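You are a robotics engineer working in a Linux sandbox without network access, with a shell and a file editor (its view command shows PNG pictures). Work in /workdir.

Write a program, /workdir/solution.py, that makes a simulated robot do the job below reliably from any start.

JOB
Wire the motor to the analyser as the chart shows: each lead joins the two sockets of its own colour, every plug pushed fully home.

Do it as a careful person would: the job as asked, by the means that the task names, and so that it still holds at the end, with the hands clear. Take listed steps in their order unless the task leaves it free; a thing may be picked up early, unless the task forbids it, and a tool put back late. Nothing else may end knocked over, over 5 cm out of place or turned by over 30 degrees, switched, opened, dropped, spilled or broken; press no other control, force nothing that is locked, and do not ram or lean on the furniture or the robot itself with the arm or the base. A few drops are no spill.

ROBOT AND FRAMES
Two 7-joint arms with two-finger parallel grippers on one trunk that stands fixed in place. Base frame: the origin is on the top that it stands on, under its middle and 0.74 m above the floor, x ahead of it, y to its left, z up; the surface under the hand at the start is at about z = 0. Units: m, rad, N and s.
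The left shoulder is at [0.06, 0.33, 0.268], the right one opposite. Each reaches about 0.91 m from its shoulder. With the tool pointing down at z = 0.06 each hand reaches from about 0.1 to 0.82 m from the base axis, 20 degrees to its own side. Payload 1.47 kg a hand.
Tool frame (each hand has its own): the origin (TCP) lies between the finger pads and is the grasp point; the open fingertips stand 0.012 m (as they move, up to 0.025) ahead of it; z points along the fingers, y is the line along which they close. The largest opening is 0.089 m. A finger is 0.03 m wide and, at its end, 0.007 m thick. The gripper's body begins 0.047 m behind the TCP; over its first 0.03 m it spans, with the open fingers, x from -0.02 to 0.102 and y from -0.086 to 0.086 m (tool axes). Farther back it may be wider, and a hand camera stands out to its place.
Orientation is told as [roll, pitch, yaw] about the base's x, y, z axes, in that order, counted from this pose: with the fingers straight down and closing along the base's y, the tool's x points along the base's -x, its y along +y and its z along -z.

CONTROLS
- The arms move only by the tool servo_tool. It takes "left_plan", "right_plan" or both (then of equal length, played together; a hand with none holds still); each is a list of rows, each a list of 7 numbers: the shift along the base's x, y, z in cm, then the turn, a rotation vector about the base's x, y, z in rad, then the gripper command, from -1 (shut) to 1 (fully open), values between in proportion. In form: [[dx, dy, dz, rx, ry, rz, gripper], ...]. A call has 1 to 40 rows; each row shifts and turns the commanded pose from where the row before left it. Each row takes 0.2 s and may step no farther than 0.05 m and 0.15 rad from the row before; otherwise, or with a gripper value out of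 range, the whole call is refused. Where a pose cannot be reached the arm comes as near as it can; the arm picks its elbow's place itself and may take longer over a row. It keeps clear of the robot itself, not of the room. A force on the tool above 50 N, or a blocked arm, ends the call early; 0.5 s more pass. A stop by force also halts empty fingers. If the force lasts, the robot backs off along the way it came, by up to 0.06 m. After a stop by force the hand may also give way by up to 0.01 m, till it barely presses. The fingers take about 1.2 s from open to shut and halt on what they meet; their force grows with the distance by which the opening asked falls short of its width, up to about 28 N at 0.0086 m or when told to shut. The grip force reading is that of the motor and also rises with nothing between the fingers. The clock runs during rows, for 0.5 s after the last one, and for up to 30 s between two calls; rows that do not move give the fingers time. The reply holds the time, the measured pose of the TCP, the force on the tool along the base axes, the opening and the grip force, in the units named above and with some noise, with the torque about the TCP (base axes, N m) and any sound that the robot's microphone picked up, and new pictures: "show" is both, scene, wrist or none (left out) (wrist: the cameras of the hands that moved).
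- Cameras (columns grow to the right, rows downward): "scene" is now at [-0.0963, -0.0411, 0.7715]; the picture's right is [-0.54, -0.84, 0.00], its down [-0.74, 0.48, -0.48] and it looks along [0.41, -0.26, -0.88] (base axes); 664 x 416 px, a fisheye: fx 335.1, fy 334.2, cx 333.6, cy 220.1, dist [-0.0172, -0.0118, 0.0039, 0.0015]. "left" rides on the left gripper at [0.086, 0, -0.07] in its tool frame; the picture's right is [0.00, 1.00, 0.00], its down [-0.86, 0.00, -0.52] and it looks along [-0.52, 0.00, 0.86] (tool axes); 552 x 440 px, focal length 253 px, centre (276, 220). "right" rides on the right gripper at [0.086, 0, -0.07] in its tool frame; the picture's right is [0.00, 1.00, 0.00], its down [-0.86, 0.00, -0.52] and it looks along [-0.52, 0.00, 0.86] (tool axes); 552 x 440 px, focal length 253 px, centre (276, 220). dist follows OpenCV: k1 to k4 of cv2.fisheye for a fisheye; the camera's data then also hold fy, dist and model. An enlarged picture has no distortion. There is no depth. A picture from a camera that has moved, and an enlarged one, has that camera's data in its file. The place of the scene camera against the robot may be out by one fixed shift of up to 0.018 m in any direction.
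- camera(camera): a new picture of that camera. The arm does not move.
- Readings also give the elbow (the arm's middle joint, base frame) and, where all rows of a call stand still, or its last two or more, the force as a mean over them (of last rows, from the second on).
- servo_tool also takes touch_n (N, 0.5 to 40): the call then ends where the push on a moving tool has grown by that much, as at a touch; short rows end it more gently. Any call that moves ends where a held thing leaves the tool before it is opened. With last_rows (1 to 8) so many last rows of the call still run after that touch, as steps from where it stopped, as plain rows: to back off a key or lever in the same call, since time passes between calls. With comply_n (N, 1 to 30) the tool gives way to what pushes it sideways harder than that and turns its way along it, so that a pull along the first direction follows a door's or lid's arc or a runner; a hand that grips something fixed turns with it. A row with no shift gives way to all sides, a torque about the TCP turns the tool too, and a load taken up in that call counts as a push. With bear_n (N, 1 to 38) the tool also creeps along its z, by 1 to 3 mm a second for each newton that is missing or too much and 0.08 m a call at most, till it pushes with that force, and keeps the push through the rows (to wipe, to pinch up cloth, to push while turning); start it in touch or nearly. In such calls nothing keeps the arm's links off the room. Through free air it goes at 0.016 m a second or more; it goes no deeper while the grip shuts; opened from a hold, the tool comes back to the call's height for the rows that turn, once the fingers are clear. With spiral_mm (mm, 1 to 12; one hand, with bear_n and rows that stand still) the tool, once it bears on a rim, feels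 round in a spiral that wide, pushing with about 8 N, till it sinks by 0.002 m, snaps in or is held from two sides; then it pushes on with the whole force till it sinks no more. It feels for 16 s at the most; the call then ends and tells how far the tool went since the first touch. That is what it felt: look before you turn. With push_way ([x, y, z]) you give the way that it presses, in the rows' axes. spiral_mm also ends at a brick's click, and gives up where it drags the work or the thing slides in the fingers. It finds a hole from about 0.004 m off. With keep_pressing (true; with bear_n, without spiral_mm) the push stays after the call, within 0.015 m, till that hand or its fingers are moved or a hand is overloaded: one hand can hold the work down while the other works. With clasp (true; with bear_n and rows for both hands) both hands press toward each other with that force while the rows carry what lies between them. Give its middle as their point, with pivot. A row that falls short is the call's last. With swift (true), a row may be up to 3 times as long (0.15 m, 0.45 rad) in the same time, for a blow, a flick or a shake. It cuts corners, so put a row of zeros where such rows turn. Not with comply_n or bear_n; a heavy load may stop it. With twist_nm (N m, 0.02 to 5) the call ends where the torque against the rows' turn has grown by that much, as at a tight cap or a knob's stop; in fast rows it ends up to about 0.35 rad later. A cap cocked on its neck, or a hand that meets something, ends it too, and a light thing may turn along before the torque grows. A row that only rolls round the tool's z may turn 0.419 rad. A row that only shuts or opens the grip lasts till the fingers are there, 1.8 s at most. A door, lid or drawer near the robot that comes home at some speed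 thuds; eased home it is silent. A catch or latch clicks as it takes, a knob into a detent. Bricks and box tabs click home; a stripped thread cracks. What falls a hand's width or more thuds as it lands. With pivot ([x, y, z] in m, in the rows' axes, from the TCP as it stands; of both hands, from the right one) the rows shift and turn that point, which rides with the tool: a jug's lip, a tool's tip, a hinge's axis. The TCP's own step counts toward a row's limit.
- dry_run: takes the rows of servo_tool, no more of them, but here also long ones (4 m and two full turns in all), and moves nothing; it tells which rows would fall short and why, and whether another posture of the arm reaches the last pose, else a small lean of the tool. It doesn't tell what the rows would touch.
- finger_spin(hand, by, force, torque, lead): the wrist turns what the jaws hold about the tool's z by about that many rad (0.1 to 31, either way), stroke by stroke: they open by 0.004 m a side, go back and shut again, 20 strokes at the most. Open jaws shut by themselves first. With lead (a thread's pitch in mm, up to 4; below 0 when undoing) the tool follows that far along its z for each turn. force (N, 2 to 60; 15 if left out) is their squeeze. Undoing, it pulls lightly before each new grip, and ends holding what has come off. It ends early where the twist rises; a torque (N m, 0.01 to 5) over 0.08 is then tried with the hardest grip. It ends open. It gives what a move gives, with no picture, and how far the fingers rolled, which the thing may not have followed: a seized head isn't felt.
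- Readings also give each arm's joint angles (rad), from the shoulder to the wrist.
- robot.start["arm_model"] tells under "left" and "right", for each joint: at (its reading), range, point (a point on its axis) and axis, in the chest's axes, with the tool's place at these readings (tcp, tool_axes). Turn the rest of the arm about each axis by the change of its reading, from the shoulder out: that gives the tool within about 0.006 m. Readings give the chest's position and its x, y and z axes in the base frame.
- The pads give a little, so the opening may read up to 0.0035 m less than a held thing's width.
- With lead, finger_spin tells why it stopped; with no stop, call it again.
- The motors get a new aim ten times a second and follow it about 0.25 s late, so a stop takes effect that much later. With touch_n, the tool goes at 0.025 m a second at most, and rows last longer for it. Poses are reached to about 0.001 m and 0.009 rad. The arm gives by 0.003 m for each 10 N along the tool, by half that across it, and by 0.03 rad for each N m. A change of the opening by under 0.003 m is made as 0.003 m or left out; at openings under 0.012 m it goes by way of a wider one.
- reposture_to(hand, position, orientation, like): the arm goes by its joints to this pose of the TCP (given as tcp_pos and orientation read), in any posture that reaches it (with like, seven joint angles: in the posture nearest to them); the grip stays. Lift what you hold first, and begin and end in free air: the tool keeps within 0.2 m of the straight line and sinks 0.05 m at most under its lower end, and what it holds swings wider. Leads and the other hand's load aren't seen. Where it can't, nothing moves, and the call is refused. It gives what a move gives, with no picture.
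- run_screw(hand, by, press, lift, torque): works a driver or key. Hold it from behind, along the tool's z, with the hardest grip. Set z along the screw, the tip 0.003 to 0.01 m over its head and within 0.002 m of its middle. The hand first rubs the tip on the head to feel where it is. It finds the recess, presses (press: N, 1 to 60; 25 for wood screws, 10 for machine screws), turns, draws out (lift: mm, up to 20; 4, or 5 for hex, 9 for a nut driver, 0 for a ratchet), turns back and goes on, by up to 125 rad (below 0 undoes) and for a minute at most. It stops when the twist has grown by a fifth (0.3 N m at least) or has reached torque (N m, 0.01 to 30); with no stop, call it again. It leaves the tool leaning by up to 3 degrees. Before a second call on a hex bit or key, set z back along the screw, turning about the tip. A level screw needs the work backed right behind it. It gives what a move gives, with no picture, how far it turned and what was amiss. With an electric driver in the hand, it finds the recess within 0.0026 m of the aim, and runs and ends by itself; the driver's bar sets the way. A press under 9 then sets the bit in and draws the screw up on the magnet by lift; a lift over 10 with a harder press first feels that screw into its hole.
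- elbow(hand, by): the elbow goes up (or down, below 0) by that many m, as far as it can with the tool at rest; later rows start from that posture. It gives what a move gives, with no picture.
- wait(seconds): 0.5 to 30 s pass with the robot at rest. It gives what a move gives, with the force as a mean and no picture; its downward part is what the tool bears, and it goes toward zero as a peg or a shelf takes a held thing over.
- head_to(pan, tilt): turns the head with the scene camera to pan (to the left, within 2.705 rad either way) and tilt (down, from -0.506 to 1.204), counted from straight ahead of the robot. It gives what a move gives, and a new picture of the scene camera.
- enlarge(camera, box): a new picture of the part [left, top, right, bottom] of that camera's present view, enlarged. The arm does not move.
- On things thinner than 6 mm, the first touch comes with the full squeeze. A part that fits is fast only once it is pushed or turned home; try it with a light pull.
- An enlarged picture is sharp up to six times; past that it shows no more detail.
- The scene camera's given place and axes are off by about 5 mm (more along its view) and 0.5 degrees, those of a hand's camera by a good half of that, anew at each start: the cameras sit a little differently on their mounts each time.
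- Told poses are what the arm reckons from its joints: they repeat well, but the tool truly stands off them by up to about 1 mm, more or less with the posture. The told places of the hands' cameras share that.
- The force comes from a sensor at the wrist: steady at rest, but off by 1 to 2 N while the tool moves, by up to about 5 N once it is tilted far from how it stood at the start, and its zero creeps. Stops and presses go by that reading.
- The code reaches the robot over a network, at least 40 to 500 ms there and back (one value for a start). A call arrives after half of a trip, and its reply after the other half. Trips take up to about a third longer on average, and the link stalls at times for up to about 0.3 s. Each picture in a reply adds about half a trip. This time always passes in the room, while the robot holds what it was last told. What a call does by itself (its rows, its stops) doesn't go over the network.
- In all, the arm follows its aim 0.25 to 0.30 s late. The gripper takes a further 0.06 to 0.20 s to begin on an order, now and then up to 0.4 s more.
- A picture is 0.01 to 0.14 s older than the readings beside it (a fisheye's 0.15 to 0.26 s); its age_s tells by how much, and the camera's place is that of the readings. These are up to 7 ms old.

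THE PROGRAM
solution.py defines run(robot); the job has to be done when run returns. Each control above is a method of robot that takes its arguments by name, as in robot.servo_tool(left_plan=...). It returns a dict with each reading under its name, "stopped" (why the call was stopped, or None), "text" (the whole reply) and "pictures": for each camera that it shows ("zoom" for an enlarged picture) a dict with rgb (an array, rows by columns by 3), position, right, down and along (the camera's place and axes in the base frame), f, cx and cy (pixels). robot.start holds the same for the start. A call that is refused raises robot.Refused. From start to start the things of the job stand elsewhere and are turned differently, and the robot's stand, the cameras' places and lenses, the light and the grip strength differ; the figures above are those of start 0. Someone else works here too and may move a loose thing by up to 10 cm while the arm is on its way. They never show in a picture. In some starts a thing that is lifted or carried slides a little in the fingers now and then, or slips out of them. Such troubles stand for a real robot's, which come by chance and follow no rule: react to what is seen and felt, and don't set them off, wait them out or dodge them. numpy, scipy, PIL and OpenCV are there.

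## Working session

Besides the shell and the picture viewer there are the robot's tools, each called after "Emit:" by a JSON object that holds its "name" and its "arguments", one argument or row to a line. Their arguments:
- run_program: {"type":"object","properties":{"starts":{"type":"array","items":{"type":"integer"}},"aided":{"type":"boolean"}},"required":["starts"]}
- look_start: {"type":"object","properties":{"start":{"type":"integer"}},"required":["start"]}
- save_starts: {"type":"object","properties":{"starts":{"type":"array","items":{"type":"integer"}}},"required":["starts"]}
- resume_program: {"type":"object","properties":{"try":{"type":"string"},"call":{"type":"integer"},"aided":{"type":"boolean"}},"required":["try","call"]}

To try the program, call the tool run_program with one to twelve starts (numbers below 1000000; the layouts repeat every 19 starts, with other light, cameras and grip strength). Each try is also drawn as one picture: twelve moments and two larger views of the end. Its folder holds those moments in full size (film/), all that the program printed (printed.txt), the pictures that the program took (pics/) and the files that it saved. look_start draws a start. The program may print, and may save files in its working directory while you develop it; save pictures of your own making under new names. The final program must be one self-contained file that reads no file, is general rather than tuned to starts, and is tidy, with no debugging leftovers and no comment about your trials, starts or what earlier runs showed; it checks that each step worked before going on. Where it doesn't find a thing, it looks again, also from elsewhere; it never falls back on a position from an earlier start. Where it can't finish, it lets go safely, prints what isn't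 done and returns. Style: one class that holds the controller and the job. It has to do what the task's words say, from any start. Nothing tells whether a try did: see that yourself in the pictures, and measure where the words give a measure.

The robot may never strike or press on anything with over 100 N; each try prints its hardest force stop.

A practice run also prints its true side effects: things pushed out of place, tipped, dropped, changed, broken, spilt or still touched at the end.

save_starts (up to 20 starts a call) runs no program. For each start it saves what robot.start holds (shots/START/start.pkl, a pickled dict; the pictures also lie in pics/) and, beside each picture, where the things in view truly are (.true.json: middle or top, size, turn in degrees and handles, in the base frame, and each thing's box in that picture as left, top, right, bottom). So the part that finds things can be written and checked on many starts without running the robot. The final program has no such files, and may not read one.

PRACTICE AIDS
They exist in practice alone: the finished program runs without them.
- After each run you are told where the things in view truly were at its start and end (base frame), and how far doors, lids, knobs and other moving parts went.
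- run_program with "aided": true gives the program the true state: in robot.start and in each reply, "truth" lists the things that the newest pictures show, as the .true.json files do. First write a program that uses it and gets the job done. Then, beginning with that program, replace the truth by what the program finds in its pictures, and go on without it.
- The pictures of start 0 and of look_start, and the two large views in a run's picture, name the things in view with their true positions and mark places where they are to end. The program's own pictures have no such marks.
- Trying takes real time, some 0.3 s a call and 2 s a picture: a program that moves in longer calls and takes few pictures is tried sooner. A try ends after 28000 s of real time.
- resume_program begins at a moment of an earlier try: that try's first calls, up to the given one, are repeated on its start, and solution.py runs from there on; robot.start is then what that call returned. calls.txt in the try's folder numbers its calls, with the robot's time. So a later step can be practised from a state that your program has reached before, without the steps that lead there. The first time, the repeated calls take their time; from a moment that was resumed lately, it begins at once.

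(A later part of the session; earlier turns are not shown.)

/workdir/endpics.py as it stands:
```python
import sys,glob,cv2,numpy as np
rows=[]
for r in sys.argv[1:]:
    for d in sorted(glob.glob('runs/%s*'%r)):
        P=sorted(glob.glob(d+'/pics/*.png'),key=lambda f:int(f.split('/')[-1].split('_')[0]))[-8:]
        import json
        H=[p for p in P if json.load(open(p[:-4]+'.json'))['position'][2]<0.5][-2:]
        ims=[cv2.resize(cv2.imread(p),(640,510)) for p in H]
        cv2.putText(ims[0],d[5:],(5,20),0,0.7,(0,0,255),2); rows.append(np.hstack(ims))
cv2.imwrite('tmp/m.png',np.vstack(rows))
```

```bash
cd /workdir; cat dev/parts/60_handle.py
```

```text
    # ------------------------------------------------------------------ putting a plug in

    def look_in_hand(self, hand, lead, grip, view, first=False):
        """Measures anew how far the held plug has slid and swung between the pads. Tells whether it is seen.

        After the first look, the ring of its socket shows behind a round plug, so only its edges are followed.
        """
        tool, (p, R) = self.pose(hand), grip.held

        def settled(slide, leeway):
            def held(x):
                axes = about(1, x[3]) @ R
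                return p + R @ (x[:3] + (0, 0, slide - 0.018)) + 0.018 * axes[:, 2], axes

            x, shares = fit(lambda x: [(view, parts, joined(tool, held(x))) for parts in telling_parts(lead)],
                            [0.0005, 0.0015, leeway, 0.12], NEAR)
            return sum(shares), held(x)

        slide, clear = seen_slide(view, lead, joined(tool, grip.held)) if first or lead == "black" else (0, 0)
        likely = settled(slide, 0.001) if clear > 0.2 else settled(0, 0.003)
        rivals = [settled(slide, 0.003) for slide in np.linspace(-0.012, 0.012, 7) if first and lead != "black"]
        share, grip.held = max([likely, *rivals], key=lambda find: find[0] + 0.2 * (find is likely))
        return clear + share > 0.4

    def look_at_socket(self, hand, grip, socket, rig, first=False):
        """Sees the held plug and its socket in one picture. Gives the rig's pose and the line of sight."""
        view = self.zoom(hand, self.socket_pose(socket, rig)[0] + 0.02 * UP, 0.12)
        if not self.look_in_hand(hand, socket[0], grip, view, first) and first:
            raise RuntimeError("the %s plug is not seen in the fingers" % socket[0])
        rim, hole = socket_marks(self.sockets[socket], socket[0] == "black")
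        rig, share = self.fit_rig([view], rig, ROUGH if first else NEAR)
        x, shares = fit(lambda x: [(view, [mark], nudged(rig, np.r_[x, 0, 0, 0])) for mark in (rim, hole)],
                        [0.0015, 0.0015, 0.001], NEAR[1:])
        if share < 0.3 and sum(shares) < 0.3:
            raise RuntimeError("the %s socket of the %s is not seen" % socket)
        rig = nudged(rig, np.r_[x, 0, 0, 0])
        return rig, self.socket_pose(socket, rig)[0] - view["position"]

    def peck(self, hand, tool, depth):
        """Lifts the pin, brings the tool over a pose and pushes down till it bears. Gives the force in free air."""
        self.glide(hand, above(self.pose(hand), tool[0][2] + 0.003), raised(tool, 0.003), pace=0.003)
        for _ in range(3):
            miss = (tool[0] - self.pose(hand)[0]) * (1, 1, 0)
            if np.linalg.norm(miss) > 0.0003:
                self.shift(hand, miss)
        self.play(hand, [STILL] * 2)
        idle = self.force(hand)
        self.shift(hand, -(depth + 0.003) * UP, pace=0.0007, touch=5)
        self.press(hand, idle, 6)
        return idle

    def rake(self, hand, way):
        """Sweeps the pin along a way close over the rig's face, to push away a cord that may lie there."""
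        self.glide(hand, above(way[0], self.pose(hand)[0][2]), pace=0.005)
        self.peck(hand, way[0], 0.004)
        height = self.pose(hand)[0][2] + 0.0015
        self.glide(hand, *(above(tool, height) for tool in way), pace=0.002, touch=8)
        self.shift(hand, 0.02 * UP, pace=0.005)

    def enter(self, hand, grip, socket, seat):
        """Stands the pin on the face beside its hole, sees the way from there, and feels for the hole.

        A face that feels high may be a cord, so it is felt at a second spot. A pin that sticks at the hole's mouth is
        rocked about its tip. Gives the force in free air.
        """
        lead, rig, self.snapped = socket[0], self.rig, False
        place = joined(inverse(rig), seat)

        def tool_at(gap, across=0.0, along=0.0):
            return joined(joined(rig, (place[0] + (across, along, PIN[lead] + gap), place[1])), inverse(grip.held))

        def tip(tool=None):
            p, R = joined(tool or self.pose(hand), grip.held)
            return p + PIN[lead] * R[:, 2]

        if self.glide(hand, tool_at(0.016), pace=0.005, touch=8):
            raise RuntimeError("something lies over the %s socket of the %s" % socket)
        rig, _ = self.look_at_socket(hand, grip, socket, rig, first=True)
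        if socket in self.visits:
            self.rake(hand, [tool_at(0.002, *spot) for spot in RAKES[(self.visits.count(socket) - 1) % len(RAKES)]])
            self.glide(hand, tool_at(0.02), pace=0.005)
        self.visits.append(socket)
        self.glide(hand, tool_at(0.004), tool_at(0.004, -0.01), pace=0.002, touch=6)
        for across in DITHER:
            self.peck(hand, tool_at(0.002, -0.01), 0.004)
            rig, sight = self.look_at_socket(hand, grip, socket, rig)
            hole, face = self.socket_pose(socket, rig)[0], tip()[2]
            if face > FACE + 0.0013:
                self.peck(hand, tool_at(0.002, 0.01), 0.004)
                face = min(face, tip()[2])
            if abs(face - FACE) > 0.0045:
                raise RuntimeError("the pin does not meet the rig's face")
            mouth = hole + sight * (face - hole[2]) / sight[2] + across * rig[1][:, 0]
            p, R = tool_at(0)
            idle = self.peck(hand, (p + mouth - tip((p, R)), R), PIN[lead] - 0.003)
            if face - tip()[2] > 0.0008:
                self.press(hand, idle, 13)
            for rock in (0.11, -0.22):
                if 0.0012 < face - tip()[2] < 0.003 and not self.snapped:
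                    self.glide(hand, pitched(self.pose(hand), rock, mouth), pace=0.003)
                    self.press(hand, idle, 13)
            if face - tip()[2] > 0.0025:
                self.look_in_hand(hand, lead, grip, self.zoom(hand, hole + 0.02 * UP, 0.12))
                if self.snapped or face - tip()[2] > 0.002:
                    return idle
        raise RuntimeError("the %s plug does not find its socket" % lead)

    def bear_down(self, hand, idle, most, strokes):
        """Pushes down in small strokes, giving way sideways, till the push reaches `most` or a plug snaps in."""
        snapped = self.snapped
        for _ in range(strokes):
            load = self.force(hand) - idle
            if self.snapped != snapped or load[2] > most:
                break
            aside = np.clip(load[:2] / SIDE_STIFFNESS, -0.0005, 0.0005)
            self.play(hand, [np.r_[aside, -0.0012, 0, 0, 0], STILL, STILL])

    def press(self, hand, idle, most):
        """Pushes up to a force, and a plug that snaps in on to its stop. Notes how far it springs back when eased."""
        if not self.snapped:
            self.bear_down(hand, idle, most, 20)
        if self.snapped:
            self.bear_down(hand, idle, FIRM_PUSH, 7)
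        lowest, excess = self.pose(hand)[0][2], self.force(hand)[2] - idle[2] - (5 if self.snapped else 0)
        self.play(hand, [np.r_[0, 0, max(excess, 0) / STIFFNESS, 0, 0, 0], STILL, STILL])
        self.rebound = self.pose(hand)[0][2] - lowest

    def regrip(self, hand, grip, seat, height):
        """Grips an entered plug anew, as if it stood so high over its seat. Tells whether the grip is square."""
        p, R = raised(joined(seat, inverse(good_hold())), height)
        self.set_opening(hand, grip.width + 0.005)
        self.glide(hand, (p + R[:, 1] * (R[:, 1] @ (self.pose(hand)[0] - p)), R), pace=0.004, touch=8)
        self.set_opening(hand, 0.0)
        return abs(self.width(hand) - grip.width) < 0.002

    def push_again(self, hand, grip, seat, idle):
        """Gives a plug that has snapped in a last push, gripped higher up, so that the fingers clear the rig's face."""
        if self.regrip(hand, grip, seat, 0.005):
            self.press(hand, idle, FIRM_PUSH)

    def push_home(self, hand, grip, socket, seat, idle):
        """Pushes the entered plug till it snaps in. If it sticks, it is left to right itself and gripped again."""
        if not self.snapped:
            self.press(hand, idle, 18)
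        for height in (0.009, 0.007):
            if not self.snapped:
                if not self.regrip(hand, grip, seat, height):
                    self.let_go(hand)
                    break
                grip.held = good_hold()
                self.press(hand, idle, 30)
        if not self.snapped:
            grip.chances = 0
            raise RuntimeError("the %s plug does not go home" % socket[0])
        if self.rebound > 0.00055 and self.visits.count(socket) <= len(RAKES):
            self.shift(hand, 0.025 * UP, pace=0.002)
            grip.chances += 1
            raise RuntimeError("the %s plug springs back from its socket" % socket[0])
        self.attempt(self.push_again, hand, grip, seat, idle)

    def lay_forward(self, hand, lead):
        """Lifts a lead whose other end is in over the row, and lets its slack down in front of the rig."""
        p, R = joined(self.seats(hand, (lead, BLOCK[hand]))[0], inverse(self.grips[hand].held))
        apart = self.sockets[lead, "motor"] - self.sockets[lead, "analyser"]
        for reach in (0.1, 0.07, 0.04):
            front = p - reach * self.rig[1][:, 0], R
            way = [raised((p, R), np.sqrt(STRETCH ** 2 - apart ** 2)),
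                   raised(front, np.sqrt(STRETCH ** 2 - apart ** 2 - reach ** 2)), above(front, WAITING - 0.03)]
            if self.finger_room(raised(way[-1], -0.025), 0.02, self.room) > 0.01 and self.is_free(hand, *way):
                self.carry(hand, *way)
                return

    def insert(self, hand, lead):
        """Brings a hand's plug to its socket and puts it in, while the other hand waits with the other end."""
        grip, socket, other = self.grips[hand], (lead, BLOCK[hand]), OTHER[hand]
        grip.chances -= 1
        if not self.grips[other]:
            self.lay_forward(hand, lead)
        plans = list(self.ways_in(hand, self.joints(hand)[None], self.pose(hand), grip.held, socket))
        if not plans:
            raise RuntimeError("the fingers have no room at the %s socket of the %s" % socket)
        plan = best_of(plans) or max(plans, key=lambda plan: plan.room)
        if self.grips[other]:
            waiting = self.waiting_pose(other, socket)
            self.together({hand: plan.way[0], other: above(waiting, plan.way[0][0][2])})
            self.carry(other, waiting)
        self.carry(hand, *plan.way)
        self.push_home(hand, grip, socket, plan.seat, self.enter(hand, grip, socket, plan.seat))
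        self.plugged[socket] = 0.0
        self.let_go(hand)
        self.withdraw(hand)
        self.park(hand)
        if lead == "black" and not self.open_sockets(lead) and self.is_cramped():
            if not self.attempt(self.tuck, hand):
                self.withdraw(hand)
                self.park(hand)
                self.tuck(other)

    def tuck(self, hand):
        """Pinches both legs of the black lead's loop and curls it down, so that it does not rest on the camera post."""
        origin, axes = self.rig
        way = [(origin + axes @ (ROW - x, 0, z), axes @ tool_axes(np.pi, -lean)) for x, z, lean in TUCKING]
        self.set_opening(hand, FULL_WIDTH)
        self.get_ready(hand, None, way)
        self.glide(hand, *way[1:3], pace=0.01, touch=6)
        try:
            self.set_opening(hand, 0.0)
            self.glide(hand, *way[3:5], pace=0.005, touch=5)
        finally:
            self.set_opening(hand, 0.07)
        self.glide(hand, way[5], pace=0.01, touch=8)

    def unplug(self, hand, lead):
        """Draws a plug out of its socket, to put it in again or to take the lead's other end anew."""
        socket, other = (lead, BLOCK[hand]), OTHER[hand]
        if self.grips[other]:
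            self.carry(other, self.waiting_pose(other, socket))
        tool = raised(joined(self.seats(hand, socket)[0], inverse(good_hold())), self.plugged[socket] + 0.001)
        over, entry, top = self.lane(tool)
        self.set_opening(hand, 0.026 if lead == "black" else 0.021)
        self.get_ready(hand, lead, [top])
        self.carry(hand, entry, over)
        self.glide(hand, tool, pace=0.003, touch=8)
        self.shut(hand, good_hold(), 2)
        del self.plugged[socket]
        self.glide(hand, over, pace=0.002)
        self.carry(hand, entry, top)

    def gap_under(self, view, rig, socket):
        """How high a plug is seen to stand over its socket: 0 if its foot is hidden, None if it is not there."""
        lead, (p, R) = socket[0], self.socket_pose(socket, rig)
        if not is_shown(view, lead, (p, R @ pin_down(0))):
            return None
        parts, found = [(corners, SHADED[lead]) for corners, _ in plug_parts(lead)[:2]], []
        for gap in (0, 0.003, 0.006, 0.009):
            x, (share,) = fit(lambda x: [(view, parts, nudged((p + gap * UP, R @ pin_down(0)), x))],
                              [0.0003, 0.001, 0.003, 0.02, 0.005, 0.02 if lead == "black" else 0.3], NEAR[1:])
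            found.append((share - 10 * gap, gap - x[2]))
        share, gap = max(found)
        return max(gap, 0.0) if share > 0.25 else 0.0

    def inspect(self, hand):
        """Looks at the plugs in a hand's block, and notes how high they stand or that they are gone."""
        origin, axes = self.rig
        middle = origin + axes @ (ROW, 0.078 * SIDE[hand], FACE)
        tools = [joined((middle, axes @ pin_down(SIDE[hand] * swing)), inverse(good_hold()))
                 for swing in (0, 0.3, -0.3)]
        self.park(OTHER[hand])
        self.set_opening(hand, FULL_WIDTH)
        self.get_ready(hand, None, *([raised(self.lane(tool)[-1], 0.015)] for tool in tools))
        view = self.zoom(hand, middle + 0.015 * UP, 0.2)
        self.park(hand)
        rig, share = self.fit_rig([view], self.rig, ROUGH[2:])
        if share < 0.2:
            raise RuntimeError("the %s's sockets are not seen" % BLOCK[hand])
        gaps = {socket: self.gap_under(view, rig, socket) for socket in self.plugged if socket[1] == BLOCK[hand]}
        before = {lead: len(self.undone(lead)) for lead in LEADS}
        self.plugged = {socket: gap for socket, gap in {**self.plugged, **gaps}.items() if gap is not None}
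        for lead in LEADS:
            self.setbacks[lead] += len(self.undone(lead)) > before[lead]

    def withdraw(self, hand):
        """Takes a hand back up to free air, by another way if it meets something on the first."""
        tool = self.pose(hand)
        if tool[0][2] < WAITING - 0.01:
            ways = [self.lane(tool)] * bool(tool[1][2, 0] < -0.3) + [[above(tool, CORD_HEIGHT + 0.04)]]
            ways.sort(key=lambda way: -min(self.trace(hand, self.joints(hand), [tool, *way])[1][0], -0.004))
            if self.glide(hand, *ways[0], pace=0.02, touch=6):
                self.glide(hand, raised(tool, 0.025), pace=0.01, touch=15)
                self.glide(hand, ways[-1][-1], pace=0.01, touch=20)
```

```bash
cd /workdir; cat dev/parts/14_vision.py; cat tmp/ds.py; cat tmp/c.py
```

```text
def ramp(value, start, end):
    return np.clip((value - start) / (end - start), 0, 1)


def paint(colours, name):
    """How surely colours (red, green, blue from 0 to 1) are of a paint; 0 where nothing is seen."""
    flat = np.nan_to_num(colours, nan=1.0).astype(np.float32).reshape(-1, 1, 3)
    hue, saturation, value = cv2.cvtColor(flat, cv2.COLOR_RGB2HSV).reshape(-1, 3).T.reshape((3,) + colours.shape[:-1])

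    def hued(name):
        a, b, c, d = HUES[name]
        return ramp((hue - a) % 360, 0, b - a) * ramp((hue - a) % 360, d - a, c - a)

    green = hued("green") * ramp(saturation, 0.08, 0.2) * ramp(saturation * value, 0.02, 0.05)
    vivid = ramp(saturation, 0.3, 0.5) * ramp(saturation * value, 0.1, 0.2)
    if name == "green":
        return green
    if name == "black":
        return ramp(value, 0.5, 0.33) * (1 - green) * (1 - vivid)
    if name == "silver":
        return ramp(value, 0.08, 0.2) * (1 - green) * (1 - vivid)
    if name == "white":
        return ramp(value, 0.4, 0.6) * ramp(saturation, 0.3, 0.18)
    if name == "vivid":
        return vivid * (1 - green)
    if name == "gold":
        return hued(name) * ramp(saturation, 0.1, 0.3)
    return hued(name) * vivid


def levelled(rgb):
    """A picture's colours as if it were exposed for the green table."""
    image = np.float32(rgb) / 255
    coarse = image[::6, ::6]
    table = coarse[paint(coarse, "green") > 0.8][:, 1]
    return image * float(np.clip(0.45 / np.median(table), 0.5, 1.6)) if len(table) > 100 else image


def circle(corners):
    angles = (np.arange(corners) + 0.5) * 2 * np.pi / corners
    return np.column_stack([np.cos(angles), np.sin(angles)])


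def oblong(half_x, half_y, rounding):
    return np.sign(circle(12)) * (half_x - rounding, half_y - rounding) + rounding * circle(12)


def solid(*sections):
    """The corners of a convex part from its cross-sections, each a z and an outline."""
    return np.array([(x, y, z) for z, outline in sections for x, y in outline])


def plug_parts(lead):
    """A plug's body, boot and pin from the middle of its shoulder, z along the pin and y across its wider side."""
    boot = solid((-0.0342, 0.00285 * circle(12)), (-0.024, 0.0043 * circle(12))), lead
    if lead == "black":
        body, end = oblong(0.006, 0.0085, 0.0012), oblong(0.0051, 0.0076, 0.0006)
        tongue = oblong(0.00225, 0.006, 0.0003)
        return [(solid((-0.024, end), (-0.023, body), (-0.001, body), (0, end)), lead), boot,
                (solid((0, tongue), (0.0075, tongue), (0.009, tongue * (0.6, 0.9))), "silver")]
    body, pin = 0.00704 * circle(8), 0.0018 * circle(12)
    return [(solid((-0.0242, 0.74 * body), (-0.022, body), (-0.0012, body), (0, 0.9 * body)), lead), boot,
            (solid((0, pin), (0.0118, pin), (0.0137, 0.68 * pin)), "gold")]


def telling_parts(lead):
    """Two sets of parts that show where a held plug is. A black plug's rear face gleams and is left out."""
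    (body, _), (boot, _), pin = plug_parts(lead)
    if lead != "black":
        return [(body, SHADED[lead]), (boot, SHADED[lead]), pin], [pin]
    front = np.maximum(body, (-1, -1, -0.014)), lead
    return [front, pin], [front]


def socket_marks(y, flat):
    """The rim and the hole of the socket at a place along the row."""
    rim = oblong(0.008, 0.0118, 0.002) if flat else 0.0098 * circle(24)
    hole = oblong(0.0026, 0.0066, 0.0002) if flat else 0.0023 * circle(12)
    return (solid((FACE, rim + (ROW, y))), "black" if flat else "ring"), (solid((FACE, hole + (ROW, y))), "hole")


def rig_parts():
    """The marks on the rig's white faces: sockets, keys and display."""
    sockets = [socket_marks(y, False)[0] for places in ROUND_SOCKETS.values() for y in places]
    sockets += [socket_marks(y, True)[0] for y in FLAT_SOCKETS.values()]
    keys = [0.005 * circle(16) + (x, -0.128) for x in (0.0195, 0.0415)]
    display = oblong(0.0205, 0.046, 0.0001) + (0.031, -0.066)
    return sockets + [(solid((FACE, mark)), "black") for mark in (*keys, display)]


def outline(view, parts, pose):
    """Points on a thing's outline in a view: their places on the thing, outward normals and parts' numbers."""
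    p, R = pose
    pixel = np.linalg.norm(p - view["position"]) / view["f"]
    hulls = []
    for corners, _ in parts:
        uv = project(view, corners @ R.T + p).clip(-1e4, 1e4).astype(np.float32)
        order = cv2.convexHull(uv, returnPoints=False)[:, 0]
        way = np.roll(uv[order], -1, 0) - uv[order]
        hulls.append((corners[order], uv[order], np.linalg.norm(way, axis=1), unit(way)[:, ::-1] * (1, -1)))
    found = []
    for k, (corners, uv, length, normal) in enumerate(hulls):
        ends = np.cumsum(length)
        at = np.arange(0.5, ends[-1], max(0.001 / pixel, 1.5))
        side = np.searchsorted(ends, at)
        back = ((ends[side] - at) / np.maximum(length[side], 1e-9))[:, None]
        after = (side + 1) % len(uv)
        spots = uv[after] + back * (uv[side] - uv[after])
        clear = np.ones(len(at), bool)
        for _, other, _, outward in hulls[:k] + hulls[k + 1:]:
            clear &= (spots @ outward.T - (other * outward).sum(1)).max(1) > 0.0004 / pixel
        points = corners[after] + back * (corners[side] - corners[after])
        found.append((points[clear], normal[side][clear], np.full(clear.sum(), k)))
    return [np.concatenate(column) for column in zip(*found)]


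def is_edge(inner, outer, name):
    """How well the colours on both sides fit the edge of a paint. A socket's ring may be pale with glare."""
    if name == "ring":
        tint = np.linalg.norm(unit(inner + 0.05) - unit(outer + 0.05), axis=-1)
        return ramp(tint, 0.03, 0.09) * (1 - paint(outer, "vivid"))
    darker = ramp(outer.sum(-1) / (inner.sum(-1) + 0.03), 1.2, 1.8)
    if name == "hole":
        return darker
    differs = 1 - (0.6 if name in ("gold", "silver") else 0.95) * paint(outer, name)
    return paint(inner, name) * np.maximum(differs, darker * (name == "black"))


def edges(view, parts, pose, reach):
    """Looks across a thing's outline for its true edge. Gives points, normals, the edge's pixels and its strength."""
    points, normals, part = outline(view, parts, pose)
    placed = points @ pose[1].T + pose[0]
    uv = project(view, placed)
    seen = ((uv > 3) & (uv < np.array(view["image"].shape[1::-1]) - 3)).all(1)
    points, normals, part, uv = points[seen], normals[seen], part[seen], uv[seen]
    if not seen.any():
        return points, normals, uv, np.zeros(0), 1.0
    pixel = np.linalg.norm(placed[seen] - view["position"], axis=1).mean() / view["f"]
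    step = max(reach / pixel / 10, 0.5)
    span, half = max(int(reach / pixel / step), 3), int(np.clip(np.ceil(1.5 / step), 2, 3))
    across = np.arange(-span - half, span + half + 1) * step
    grid = (uv[:, None, None] - 0.5 + across[:, None, None] * normals[:, None, None]
            + max(step, 0.7) * np.array([[-1], [0], [1]]) * (normals[:, ::-1] * (1, -1))[:, None, None])
    profile = cv2.remap(view["image"], grid.astype(np.float32).reshape(len(uv), -1, 2), None, cv2.INTER_LINEAR,
                        borderMode=cv2.BORDER_REPLICATE).reshape(len(uv), -1, 3, 3).mean(2)
    window = np.lib.stride_tricks.sliding_window_view(profile, half, axis=1).mean(-1)
    inner, outer = window[:, :-half - 1], window[:, half + 1:]
    change = np.linalg.norm(inner - outer, axis=-1) / np.clip((inner + outer).mean(-1) + 0.2, 0, 1)
    gate = np.zeros_like(change)
    for name in {name for _, name in parts}:
        mine = np.isin(part, [k for k, (_, other) in enumerate(parts) if other == name])
        if mine.any():
            gate[mine] = is_edge(inner[mine], outer[mine], name)
    near = cv2.dilate(gate, np.ones((1, 3)))
    peak = change >= cv2.dilate(change, np.ones((1, 3)))
    strength = near * peak * ramp(change, 0.02, 0.2)
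    rows = np.arange(len(uv))
    best = (strength * np.exp(-0.5 * np.linspace(-1, 1, 2 * span + 1) ** 2))[:, 1:-1].argmax(1) + 1
    before, top, after = (change[rows, best + k] for k in (-1, 0, 1))
    offset = best - span + np.clip(0.5 * (before - after) / np.minimum(before - 2 * top + after, -1e-6), -0.5, 0.5)
    return points, normals, uv + step * offset[:, None] * normals, strength[rows, best], pixel


def fit(arrange, spread, reaches=NEAR):
    """Moves models onto the edges in pictures.

    arrange(x) lists (view, parts, pose) for the parameters x, which are near zero within `spread`.
    Gives x and, for each entry of the list, the share of its outline that was found in place.
    """
    spread = np.asarray(spread, float)
    x = np.zeros(len(spread))
    for reach in reaches:
        matches = [edges(*entry, reach) for entry in arrange(x)]

        def misses(x):
            return np.concatenate([
                ((project(view, points @ R.T + p) - found) * normals).sum(1) * pixel
                for (view, _, (p, R)), (points, normals, found, _, pixel) in zip(arrange(x), matches)])

        miss = misses(x)
        slope = np.column_stack([(misses(x + 1e-3 * nudge) - miss) / 1e-3 for nudge in np.diag(spread)])
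        strength = np.concatenate([m[3] for m in matches])
        noise = np.concatenate([np.full(len(m[3]), 0.00015 + 0.3 * m[4]) for m in matches])
        change = np.zeros(len(x))
        scale = np.maximum(0.25 * reach, noise)
        for _ in range(8):
            weight = 0.15 * strength / (scale * noise) / (1 + ((miss + slope @ change) / scale) ** 2)
            change = -np.linalg.solve(slope.T * weight @ slope + np.eye(len(x)), slope.T @ (weight * miss) + x / spread)
        x = x + change * spread
    good = strength * np.exp(-0.5 * ((miss + slope @ change) / (1.3 * noise)) ** 2)
    shares = np.split(good, np.cumsum([len(m[3]) for m in matches])[:-1])
    return x, [share.sum() / max(len(share), 40) for share in shares]


def nudged(pose, x):
    """A pose shifted by x[:3] and turned by x[3:6], both along its own axes."""
    return pose[0] + pose[1] @ x[:3], pose[1] @ turned(x[3:6])


def stencil(res, *patches):
    """A pattern from patches (x from, x to, y from, y to, value); later ones cover earlier ones."""
    reach = np.abs(np.array(patches)[:, :4]).reshape(-1, 2, 2).max((0, 2))
    x, y = np.meshgrid(*(np.arange(-n, n + 1) * res for n in np.ceil(reach / res)), indexing="ij")
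    pattern = np.zeros(x.shape, np.float32)
    for x0, x1, y0, y1, value in patches:
        pattern[(x >= x0) & (x <= x1) & (y >= y0) & (y <= y1)] = value
    return np.where(pattern > 0, pattern / pattern[pattern > 0].sum(), pattern / -pattern[pattern < 0].sum())


def level_grid(middle, half, res):
    x, y = np.meshgrid(*(np.arange(-h, h, res) for h in half), indexing="ij")
    return np.stack([x, y, 0 * x], -1) + middle


def search(plan, pattern, yaws):
    """For each cell of a plan, the best score of a pattern turned about its middle, and the yaw of that."""
    size = int(np.hypot(*pattern.shape)) // 2 * 2 + 1
    scores = []
    for yaw in yaws:
        warp = cv2.getRotationMatrix2D((np.array(pattern.shape[::-1]) - 1) / 2, np.degrees(yaw), 1)
        warp[:, 2] += (size - np.array(pattern.shape[::-1])) / 2
        kernel = cv2.warpAffine(pattern, warp, (size, size))
        scores.append(cv2.filter2D(plan.astype(np.float32), -1, kernel, borderType=cv2.BORDER_CONSTANT))
    return np.max(scores, 0), np.asarray(yaws)[np.argmax(scores, 0)]

import sys,re; sys.path.insert(0,'/workdir/dev')
from data import *
out=[]
for d in sorted(glob.glob('runs/06[0-9]*')+glob.glob('runs/07*')):
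    if not os.path.exists(d+'/log.txt'): continue
    lead=None; seq=[]
    for l in open(d+'/log.txt'):
        a=l.split()
        if len(a)>2 and a[2]=='==': lead=(a[3:] or [None])[0]; seq=[]
        if len(a)>2 and a[2]=='look' and lead=='black':
            n=int(a[0][1:]); m=re.search(r'b(-?[\d.]+) .*tilt(\d+)',l)
            if not m: continue
            try: v=V(d[5:],n)
            except Exception as e: continue
            R=v['mount']; phi=np.degrees(np.arctan2(-R[2,0],-R[2,2]))
            T=[t for t in v['truth'] if t['name'].startswith('sensor plug')]
            t=min(T,key=lambda t:np.linalg.norm(v['tcp']-t['centre']))
            if not seq: out.append(seq)
            v.pop('image'); seq.append(dict(run=d[5:],n=n,b=float(m[1]),phi=phi,tilt=t['tilt'],centre=(np.array(t['centre'])-v['tcp'])@R,view=v))
pickle.dump(out,open('tmp/black.pkl','wb'))
print(len(out))
for s in out:
    e=[min(abs(x['b']-x['phi']-k*x['tilt']) for k in (1,-1)) for x in s]
    if max(e)>5 or len(s)>2: print(s[0]['run'],s[0]['n'],s[0]['view']['camera'],' '.join('%.0f/%.0f±%.0f'%(x['b'],x['phi'],x['tilt']) for x in s))
import sys,re; sys.path.insert(0,'/workdir/dev')
from data import *
D=pickle.load(open('tmp/black.pkl','rb'))
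pick={('074_start1044',113):[0,1,2],('074_start1044',214):[0,1,2],('069_start1019',1356):[0,1,2],('066_start180',168):[0,1],('066_start187',116):[1],('060_start109',113):[0,1],('069_start1029',113):[1],('069_start1029',311):[0],('064_start116',130):[1],('072_start225',111):[0]}
ims=[]
for s in D:
    for k in pick.get((s[0]['run'],s[0]['n']),[]):
        x=s[k]; v=x['view']; c=project(v,v['tcp']+v['mount']@(x['centre']))
        im=cv2.getRectSubPix(v['rgb'][...,::-1].copy(),(150,280),(float(c[0]),float(c[1])))
        im=np.uint8(255*(im/255)**0.6); im=cv2.resize(im,None,fx=1.6,fy=1.6,interpolation=cv2.INTER_CUBIC)
        cv2.putText(im,'%s %.0f/%.0f~%.0f'%(x['run'][9:],x['b'],x['phi'],x['tilt']),(2,14),0,0.5,(0,0,255),1); ims.append(im)
mont(ims,'tmp/m.png',6)
```

```bash
cd /workdir; cat dev/parts/05_things.py; cat dev/parts/16_plugs.py; cat dev/data.py
```

```text
# The camera post between the arms, and the height below which cords may arch.
POST_BOXES = [((-0.05, -0.05, 0), (0.045, 0.05, 0.05)), ((-0.1, -0.035, 0.05), (0.068, 0.035, 0.115)),
              ((-0.16, -0.035, 0.1), (0.02, 0.035, 0.9))]
CORD_HEIGHT = 0.16

# The rig, from the middle of its foot: x away from the row of sockets, y toward the motor.
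FACE = 0.044
ROW = -0.037
ROUND_SOCKETS = {"motor": (0.125, 0.095, 0.065), "analyser": (-0.064, -0.094, -0.124)}
FLAT_SOCKETS = {"motor": 0.0325, "analyser": -0.032}
RIG_BOXES = [((-0.072, -0.155, 0), (0.072, 0.155, 0.008)), ((-0.063, -0.146, 0), (0.06, 0.146, FACE)),
             ((0.005, 0.05, 0), (0.06, 0.15, 0.053))]

# The chart: half its width, the length of its board, and how far that leans back.
CHART_HALF, CHART_LENGTH, CHART_LEAN = 0.21, 0.283, 0.36

# Hue of each paint in degrees: where it starts, is sure, stops being sure and ends.
HUES = {"blue": (190, 203, 240, 255), "yellow": (37, 43, 64, 74), "orange": (4, 10, 33, 39),
        "warm": (-15, -5, 64, 74), "gold": (15, 28, 62, 80), "green": (85, 105, 170, 185)}
SHADED = {"black": "black", "blue": "blue", "yellow": "warm", "orange": "warm"}
PHASES = ("blue", "yellow", "orange")

LEADS = ("black", "yellow", "blue", "orange")
PIN = {"black": 0.009, "blue": 0.014, "yellow": 0.014, "orange": 0.014}

# A plug in its socket: body and boot.
STANDING_BOXES = [((-0.0065, -0.0075, 0), (0.0065, 0.0075, 0.024)), ((-0.004, -0.004, 0), (0.004, 0.004, 0.036))]

# Each hand serves the block on its own side.
BLOCK = {"left": "motor", "right": "analyser"}
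OTHER = {"left": "right", "right": "left"}
SIDE = {"left": 1.0, "right": -1.0}

# Places round the rig, in its axes, at which a lost plug is looked for.
HIDING_PLACES = np.array([(-0.1, 0.1, 0), (-0.1, -0.1, 0), (0.05, 0.2, 0), (0.05, -0.2, 0), (0.08, 0, 0),
                          (-0.15, 0.3, 0), (-0.15, -0.3, 0)])

# How far edges are looked for, step by step, from a rough and from a good guess.
ROUGH = (0.008, 0.006, 0.005, 0.004, 0.003, 0.002, 0.0012)
NEAR = (0.004, 0.003, 0.002, 0.0012, 0.0008)

# The grip for putting a plug in: the angle between fingers and pin, and the TCP in the plug's axes.
SLANT = 0.61
GRIP_PLACE = np.array([0.011, 0.0, -0.031])

# Where the free plug of a lifted lead is to hang, and the room that it and its cord take.
CATCH_PLACE = np.array([0.25, 0.0, 0.26])
HANGING_BOX = (-0.01, -0.01, -0.02), (0.01, 0.01, 0.22)
TIPPING_PLACE = np.array([0.3, 0.25, 0.52])

# A hand's swing is the direction of its camera's side, from straight ahead toward its own side. These are the range
# in which it catches with ease, and the pairs of the holder's turn and the catcher's swing that are tried first.
CATCH_SWINGS = (0.9, 1.5)
FIRST_SWINGS = ((0, 1.4), (-0.6, 1.0), (0.3, 1.7))

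# Heights of the TCP: at the end of a lift, when crossing the row of sockets, and when waiting behind it.
LIFTED, CROSSING, WAITING = 0.42, 0.27, 0.18

# The distance between two hands on one lead at which the cord is slack and the hands are clear of each other.
SPAN = 0.22

# The distance between a lead's plugs at which its cord is lifted off the rig but not yet taut.
STRETCH = 0.27

# The TCP's way, in the rig's axes, for laying a lead out beside the rig.
LAYING = ((0.1, 0.28, 0.5), (ROW, 0.21, WAITING), (ROW, 0.21, 0.04))

# Cords can reach the camera post from a row of sockets that is nearer than this.
CRAMPED = 0.2

# The TCP's place before the row, its height and the fingers' lean, for pinching a loop and curling it down.
TUCKING = ((0.02, 0.22, 0.6), (0.062, 0.13, 0.7), (0.068, 0.085, 0.7),
           (0.035, 0.115, 0.4), (0.038, 0.09, 0), (0.03, 0.2, 0))

# How far across the row from where a hole is seen the pin is tried, one after the other.
DITHER = (0, 0.0013, -0.0013, 0.0026, -0.0026, 0.0039, -0.0039, 0.0006, -0.0006)

# The pin's ways over a socket, in the rig's axes, that sweep a cord off it.
RAKES = [np.array([(0.012, -0.005), (0, 0.006), (-0.03, 0.006)]) * signs
         for signs in ((1, 1), (-1, -1), (1, -1), (-1, 1))]

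# Fingers that have shut to less than this hold not even a cord.
EMPTY = 0.0015

# The push that brings a plug to its stop once it has snapped in (N).
FIRM_PUSH = 18

# A plug counts as home while the gap under it measures no more than this.
HOME = {"black": 0.002, "blue": 0.0012, "yellow": 0.0012, "orange": 0.0012}

# Room to spare with which a plan is taken without looking for a better one.
AMPLE = 0.006

# With so many setbacks a lead is not taken up again; one that is in the hands is given a few more.
MOST_SETBACKS, MOST_IN_HAND = 12, 16

def plug_axes(direction, roll=0.0):
    """Axes of a plug whose pin points that way: x upward, y level but for the roll."""
    across = unit(np.cross(direction, UP + 1e-6))
    return np.column_stack([np.cross(across, direction), across, direction]) @ about(2, roll)


def pin_down(swing):
    """Axes of an upright plug whose x, the side of the hand that holds it, is swung from straight ahead."""
    return about(2, swing) @ np.diag([1, -1, -1])


def good_hold():
    """A plug's pose in the tool's axes, in the grip for putting it in."""
    return inverse((GRIP_PLACE, about(1, -SLANT)))


def free_end(tool, held):
    """About where the free plug of a lead hangs: the cord leaves the held one backward and arches down."""
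    p, R = joined(tool, held)
    outward = unit(-R[:, 2] * (1, 1, 0))
    return p + 0.06 * outward - (0.335 + 0.06 * R[2, 2]) * UP


def faced(plug, swing):
    """An upright plug turned about its pin till its x is swung so far from straight ahead."""
    p, R = plug
    across = unit(np.cross(R[:, 2], pin_down(swing)[:, 0]))
    return p, np.column_stack([np.cross(across, R[:, 2]), across, R[:, 2]])


def catching_way(plug, most=0.5):
    """The tool's poses before and at a hanging plug. The hand follows the plug's lean only so far."""
    p, R = plug
    lean, roll = np.arcsin(R[2, :2])
    axes = R @ about(1, -beyond(lean, (-most, 0.1))) @ about(0, beyond(roll, (-most - 0.25, most + 0.25)))
    place, tool = joined((p + 0.016 * (axes - R)[:, 2], axes), inverse(good_hold()))
    return [(place + 0.1 * axes[:, 0], tool), (place, tool)]


def facings(hand, lead, plug):
    """The swings from which a hanging plug can be gripped, and what its lean counts against each.

    A pin that leans toward the hand counts most, because its cord then bends into the hand's way.
    """
    swings = np.arange(-0.5, 3.5, 0.15)
    if lead == "black":
        swings = SIDE[hand] * heading(plug[1][:, 1]) % np.pi + np.pi * np.arange(-2.5, 1)
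    leans = np.array([faced(plug, SIDE[hand] * swing)[1][2, 0] for swing in swings])
    return swings, 7 * np.maximum(leans - 0.07, 0) + 3 * np.maximum(-0.38 - leans, 0)


def awkwardness(swings):
    """What counts against catching with these swings."""
    outside = np.abs(beyond(swings, CATCH_SWINGS))
    return outside + 10 * np.maximum(outside - 0.25, 0)


def twist_between(tool, plug):
    """The turn about a flat plug's pin that brings a tool's pads square to its narrow sides."""
    x, y, _ = tool[1][:, 1] @ plug[1]
    return np.arctan(x / y) * plug[1][:, 2]


def pitch_of(axes):
    """The angle between the fingers and the pin of a plug whose axes are given in the tool's."""
    return np.arctan2(axes[0, 2], axes[2, 2])


def seen_slide(view, lead, plug):
    """How far ahead of a pose's shoulder a plug's body is seen to end, and how clearly."""
    along = np.arange(-0.018, 0.0191, 0.0005)
    spots = np.array([[(0.0055, y, z) for z in along] for y in np.linspace(-0.005, 0.005, 11)])
    colours = np.nan_to_num(sample(view, plug[0] + spots @ plug[1].T), nan=1.0)
    bright = colours.max(-1) + 0.02
    if lead == "black":
        body = (paint(colours, lead) * ramp(bright / np.median(bright[:, :20]), 2.6, 1.6)).mean(0)
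    else:
        body = paint(colours / (bright + 0.05)[..., None], SHADED[lead]).mean(0)
    end = 5 + np.cumsum(body - 0.58)[4:-8].argmax()
    return along[end] - 0.00025, body[:end][-16:].mean() - body[end:end + 8].mean()


def is_shown(view, lead, plug):
    """Whether a view has a lead's paint where the body of a plug would be."""
    spots = np.array([(0, y, -z) for y in np.linspace(-0.004, 0.004, 5) for z in np.linspace(0.012, 0.024, 7)])
    colours = sample(view, plug[0] + spots @ plug[1].T)
    if lead != "black":
        colours = colours / (colours.max(-1, keepdims=True) + 0.07)
    return paint(colours, SHADED[lead]).mean() > 0.3


def is_handy(hand, plug, others):
    """Whether a lying lead bends from a plug to the side from which a hand brings it to the rig without a twist."""
    return all(np.cross(plug[1][:, 2], p - plug[0])[2] * SIDE[hand] < 0 for p, _ in others)


def rest_height(parts, axes):
    return -min((corners @ axes[2]).min() for corners, _ in parts)


def is_lying(lead, plug):
    return plug[0][2] - rest_height(plug_parts(lead), plug[1]) < 0.007


def distinct(finds, pose_of=lambda find: find):
    """The finds without those that repeat the plug of an earlier one."""
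    bodies = [p - 0.012 * R[:, 2] for p, R in map(pose_of, finds)]
    return [find for k, find in enumerate(finds) if all(np.linalg.norm(bodies[k] - b) > 0.011 for b in bodies[:k])]


def finger_hulls(width):
    """Convex parts of the gripper that its own camera sees, in tool axes."""
    hulls = [[(x, y, z) for x in (-0.04, 0.036) for y in (-0.06, 0.06) for z in (-0.06, -0.04)]]
    for side in (-1, 1):
        inner = width / 2 - 0.001
        finger = [(inner, -0.02), (inner, 0.026), (inner + 0.01, 0.026), (inner + 0.017, 0.02), (inner + 0.02, -0.03)]
        links = [(inner, -0.012), (inner + 0.02, -0.012), (0.088, -0.05), (0.01, -0.05)]
        hulls += [[(x, side * y, z) for x in (-0.017, 0.017) for y, z in part] for part in (finger, links)]
    return [np.array(hull) for hull in hulls]


def box_corners(centre, axes, half):
    return centre + np.array([(x, y, z) for x in (-1, 1) for y in (-1, 1) for z in (-1, 1)]) * half @ axes.T


def likeness(maps, lead, middles, directions):
    """How well plugs with these body middles and pin directions agree with the paint maps of views."""
    half = 0.0085 if lead == "black" else 0.0065
    pin = 0.004 if lead == "black" else 0.0
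    inside = [(s, t * half) for s in (-0.009, -0.003, 0.003, 0.009) for t in (-0.65, 0, 0.65)]
    inside += [(-0.015, -0.002), (-0.015, 0.002), (-0.019, 0), (-0.023, 0), (-0.028, 0)]
    outside = [(s, t * (half + 0.003)) for s in (-0.009, 0, 0.009) for t in (-1, 1)]
    outside += [(s, t) for s in (-0.019, 0.017, 0.021) for t in (-0.006, 0.006)] + [(0.031, 0), (0.035, 0)]
    metal = [(s, t * pin) for s in (0.016, 0.019) for t in (-1, 1)]
    s, t = np.array(inside + outside + metal).T
    a, b = len(inside), len(inside) + len(outside)
    score = 0
    for view, colours in maps:
        side = unit(np.cross(directions, middles - view["position"]))
        points = middles[:, None] + s[:, None] * directions[:, None] + t[:, None] * side[:, None]
        seen = np.nan_to_num(sample(view, points, colours))
        score = score + seen[:, :a, 0].mean(1) - seen[:, a:b, 0].mean(1) + 0.25 * seen[:, b:, 1].mean(1)
    return score / len(maps)

import sys,pickle,json,time,types,glob,os; sys.path[:0]=['/workdir/dev','/workdir']
from job import *
import job
from mont import mont
np.set_printoptions(precision=4,suppress=True,linewidth=200)
def W(s=0): return Wiring(types.SimpleNamespace(Refused=KeyError,start=pickle.load(open(f'/workdir/shots/{s%19}/start.pkl','rb'))))
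def truth(s): return json.load(open(f'/workdir/shots/{s%19}/pics/000_scene.true.json'))['things']
def load(f,cam='scene'):
    p=json.load(open(f[:-4]+'.json')); p={k:(np.array(v) if isinstance(v,list) else v) for k,v in p.items()}
    p['rgb']=cv2.imread(f)[...,::-1].copy()
    v=dict(p,camera=cam,axes=np.column_stack([p['right'],p['down'],p['along']]),image=np.float32(p['rgb'])/255,mount=np.eye(3))
    if cam!='scene':
        c,s=np.cos(0.5435),np.sin(0.5435)
        v['mount']=v['axes']@np.array([[0,1,0],[-c,0,-s],[-s,0,c]]); v['tcp']=v['position']-v['mount']@CAMERA_PLACE; v['width']=0.03
    return v
def thaw(v): return dict(v,image=levelled(v['rgb']))
def draw(view,items,scale=1,crop=None,reach=None):
    im=cv2.resize(view['rgb'][...,::-1],None,fx=scale,fy=scale,interpolation=cv2.INTER_CUBIC); allp=[]
    for parts,pose in items:
        pts,n,k=outline(view,parts,pose); uv=project(view,pts@pose[1].T+pose[0])*scale; allp.append(uv)
        for u in uv:
            if np.abs(u).max()<1e4: cv2.circle(im,(int(u[0]),int(u[1])),1,(255,0,255),-1)
        if reach:
            _,_,f,st,_=edges(view,parts,pose,reach)
            for u,a in zip(f*scale,st):
                if a>0.3: cv2.circle(im,(int(u[0]),int(u[1])),1,(255,255,0),-1)
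    if crop:
        c=np.vstack(allp).mean(0); im=cv2.getRectSubPix(im,(crop,crop),(float(c[0]),float(c[1])))
    return im
def why(w,hand,q,floor=0.0):
    "name of the tightest constraint for one posture"
    b=w.balls(hand,q); mv=BALL_LINK>=2; c=b[mv]; r=(BALL_RADIUS+BALL_MARGIN)[mv]; L=BALL_LINK[mv]; out={}
    names=['post']*3+['wall']*(len(w.room)-4)+['chart']+['rig']*3+['plug']*18
    for n,bx in zip(names,w.obstacles()):
        g=box_gap(c,[bx])-r; out['%s%d'%(n,L[g.argmin()])]=min(g.min(),out.get('%s%d'%(n,L[g.argmin()]),1))
    o=HANDS[hand=='left']; ob=w.balls(o,w.joints(o)); out['arm']=(np.linalg.norm(c[:,None]-ob,axis=-1)-BALL_RADIUS-0.02-r[:,None]).min()
    g=c[:,2]-r; out['table%d'%L[g.argmin()]]=g.min()
    i,j=SELF_PAIRS; out['self']=(np.linalg.norm(b[i]-b[j],axis=-1)-BALL_RADIUS[i]-BALL_RADIUS[j]-0.01).min()
    lo,hi=w.limits[hand].T; e=np.minimum(q-lo,hi-q); out['q%d'%(e.argmin()+1)]=0.15*(e.min()-0.04)
    k=min(out,key=out.get); return k,out[k]
def whyway(w,hand,q,poses):
    worst=(why(w,hand,q),0); S=steps(poses,0.035,0.2)
    for n,(p,R) in enumerate(S):
        a=w.follow(hand,q,p,R); c=why(w,hand,a); sm=0.2*(0.55-np.abs(a-q).max()); q=a
        if sm<c[1]: c=('jump',sm)
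        if c[1]<worst[0][1]: worst=(c,(n+1)/len(S))
        if c[1]<-0.03: break
    return '%s:%.0f@%.1f'%(worst[0][0],worst[0][1]*1000,worst[1])
def rundir(run): return sorted(glob.glob('/workdir/runs/%s*'%run))[0]
def picfile(run,n):
    d=rundir(run); calls=[int(l.split()[0]) for l in open(d+'/calls.txt') if l.split()[3] in('head_to','camera','enlarge')]
    fs=[f for f in sorted(glob.glob(d+'/pics/*.png'),key=lambda f:int(os.path.basename(f).split('_')[0])) if '/000_' not in f]
    return dict(zip(calls[::-1],fs[::-1]))[n]
def V(run,n):
    v=pickle.load(open('%s/v%04d.pkl'%(rundir(run),n),'rb')); v['rgb']=cv2.imread(picfile(run,n))[...,::-1].copy(); return thaw(v)
def S(run,n):
    st,now=pickle.load(open('%s/s%04d.pkl'%(rundir(run),n),'rb')); w=Wiring.__new__(Wiring); w.__dict__.update(st); w.now=now; w.bench=None; return w
def SN(run,n):
    "state of the last dump with the joints of call n"
    d=rundir(run); w=S(run,max(s for s in (int(f[-8:-4]) for f in glob.glob(d+'/s*.pkl')) if s<=n)); w.now=dict(w.now)
    j=[json.loads(l.split(' ',2)[2]) for l in open(d+'/joints.txt') if int(l.split()[0])<=n][-1]
    for k,h in enumerate(HANDS):
        q=np.array(j[4*k]); p,R=w.forward(h,q); w.now[h+'_joint angles']=q; w.now[h+'_tcp_pos']=j[4*k+1]; w.now[h+'_orientation']=Rotation.from_matrix(R@TOOL_DOWN).as_euler('xyz'); w.now[h+'_width']=j[4*k+3]
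    return w
```

```bash
cd /workdir; python3 endpics.py 073_start1052
```

```text
(no output)
```

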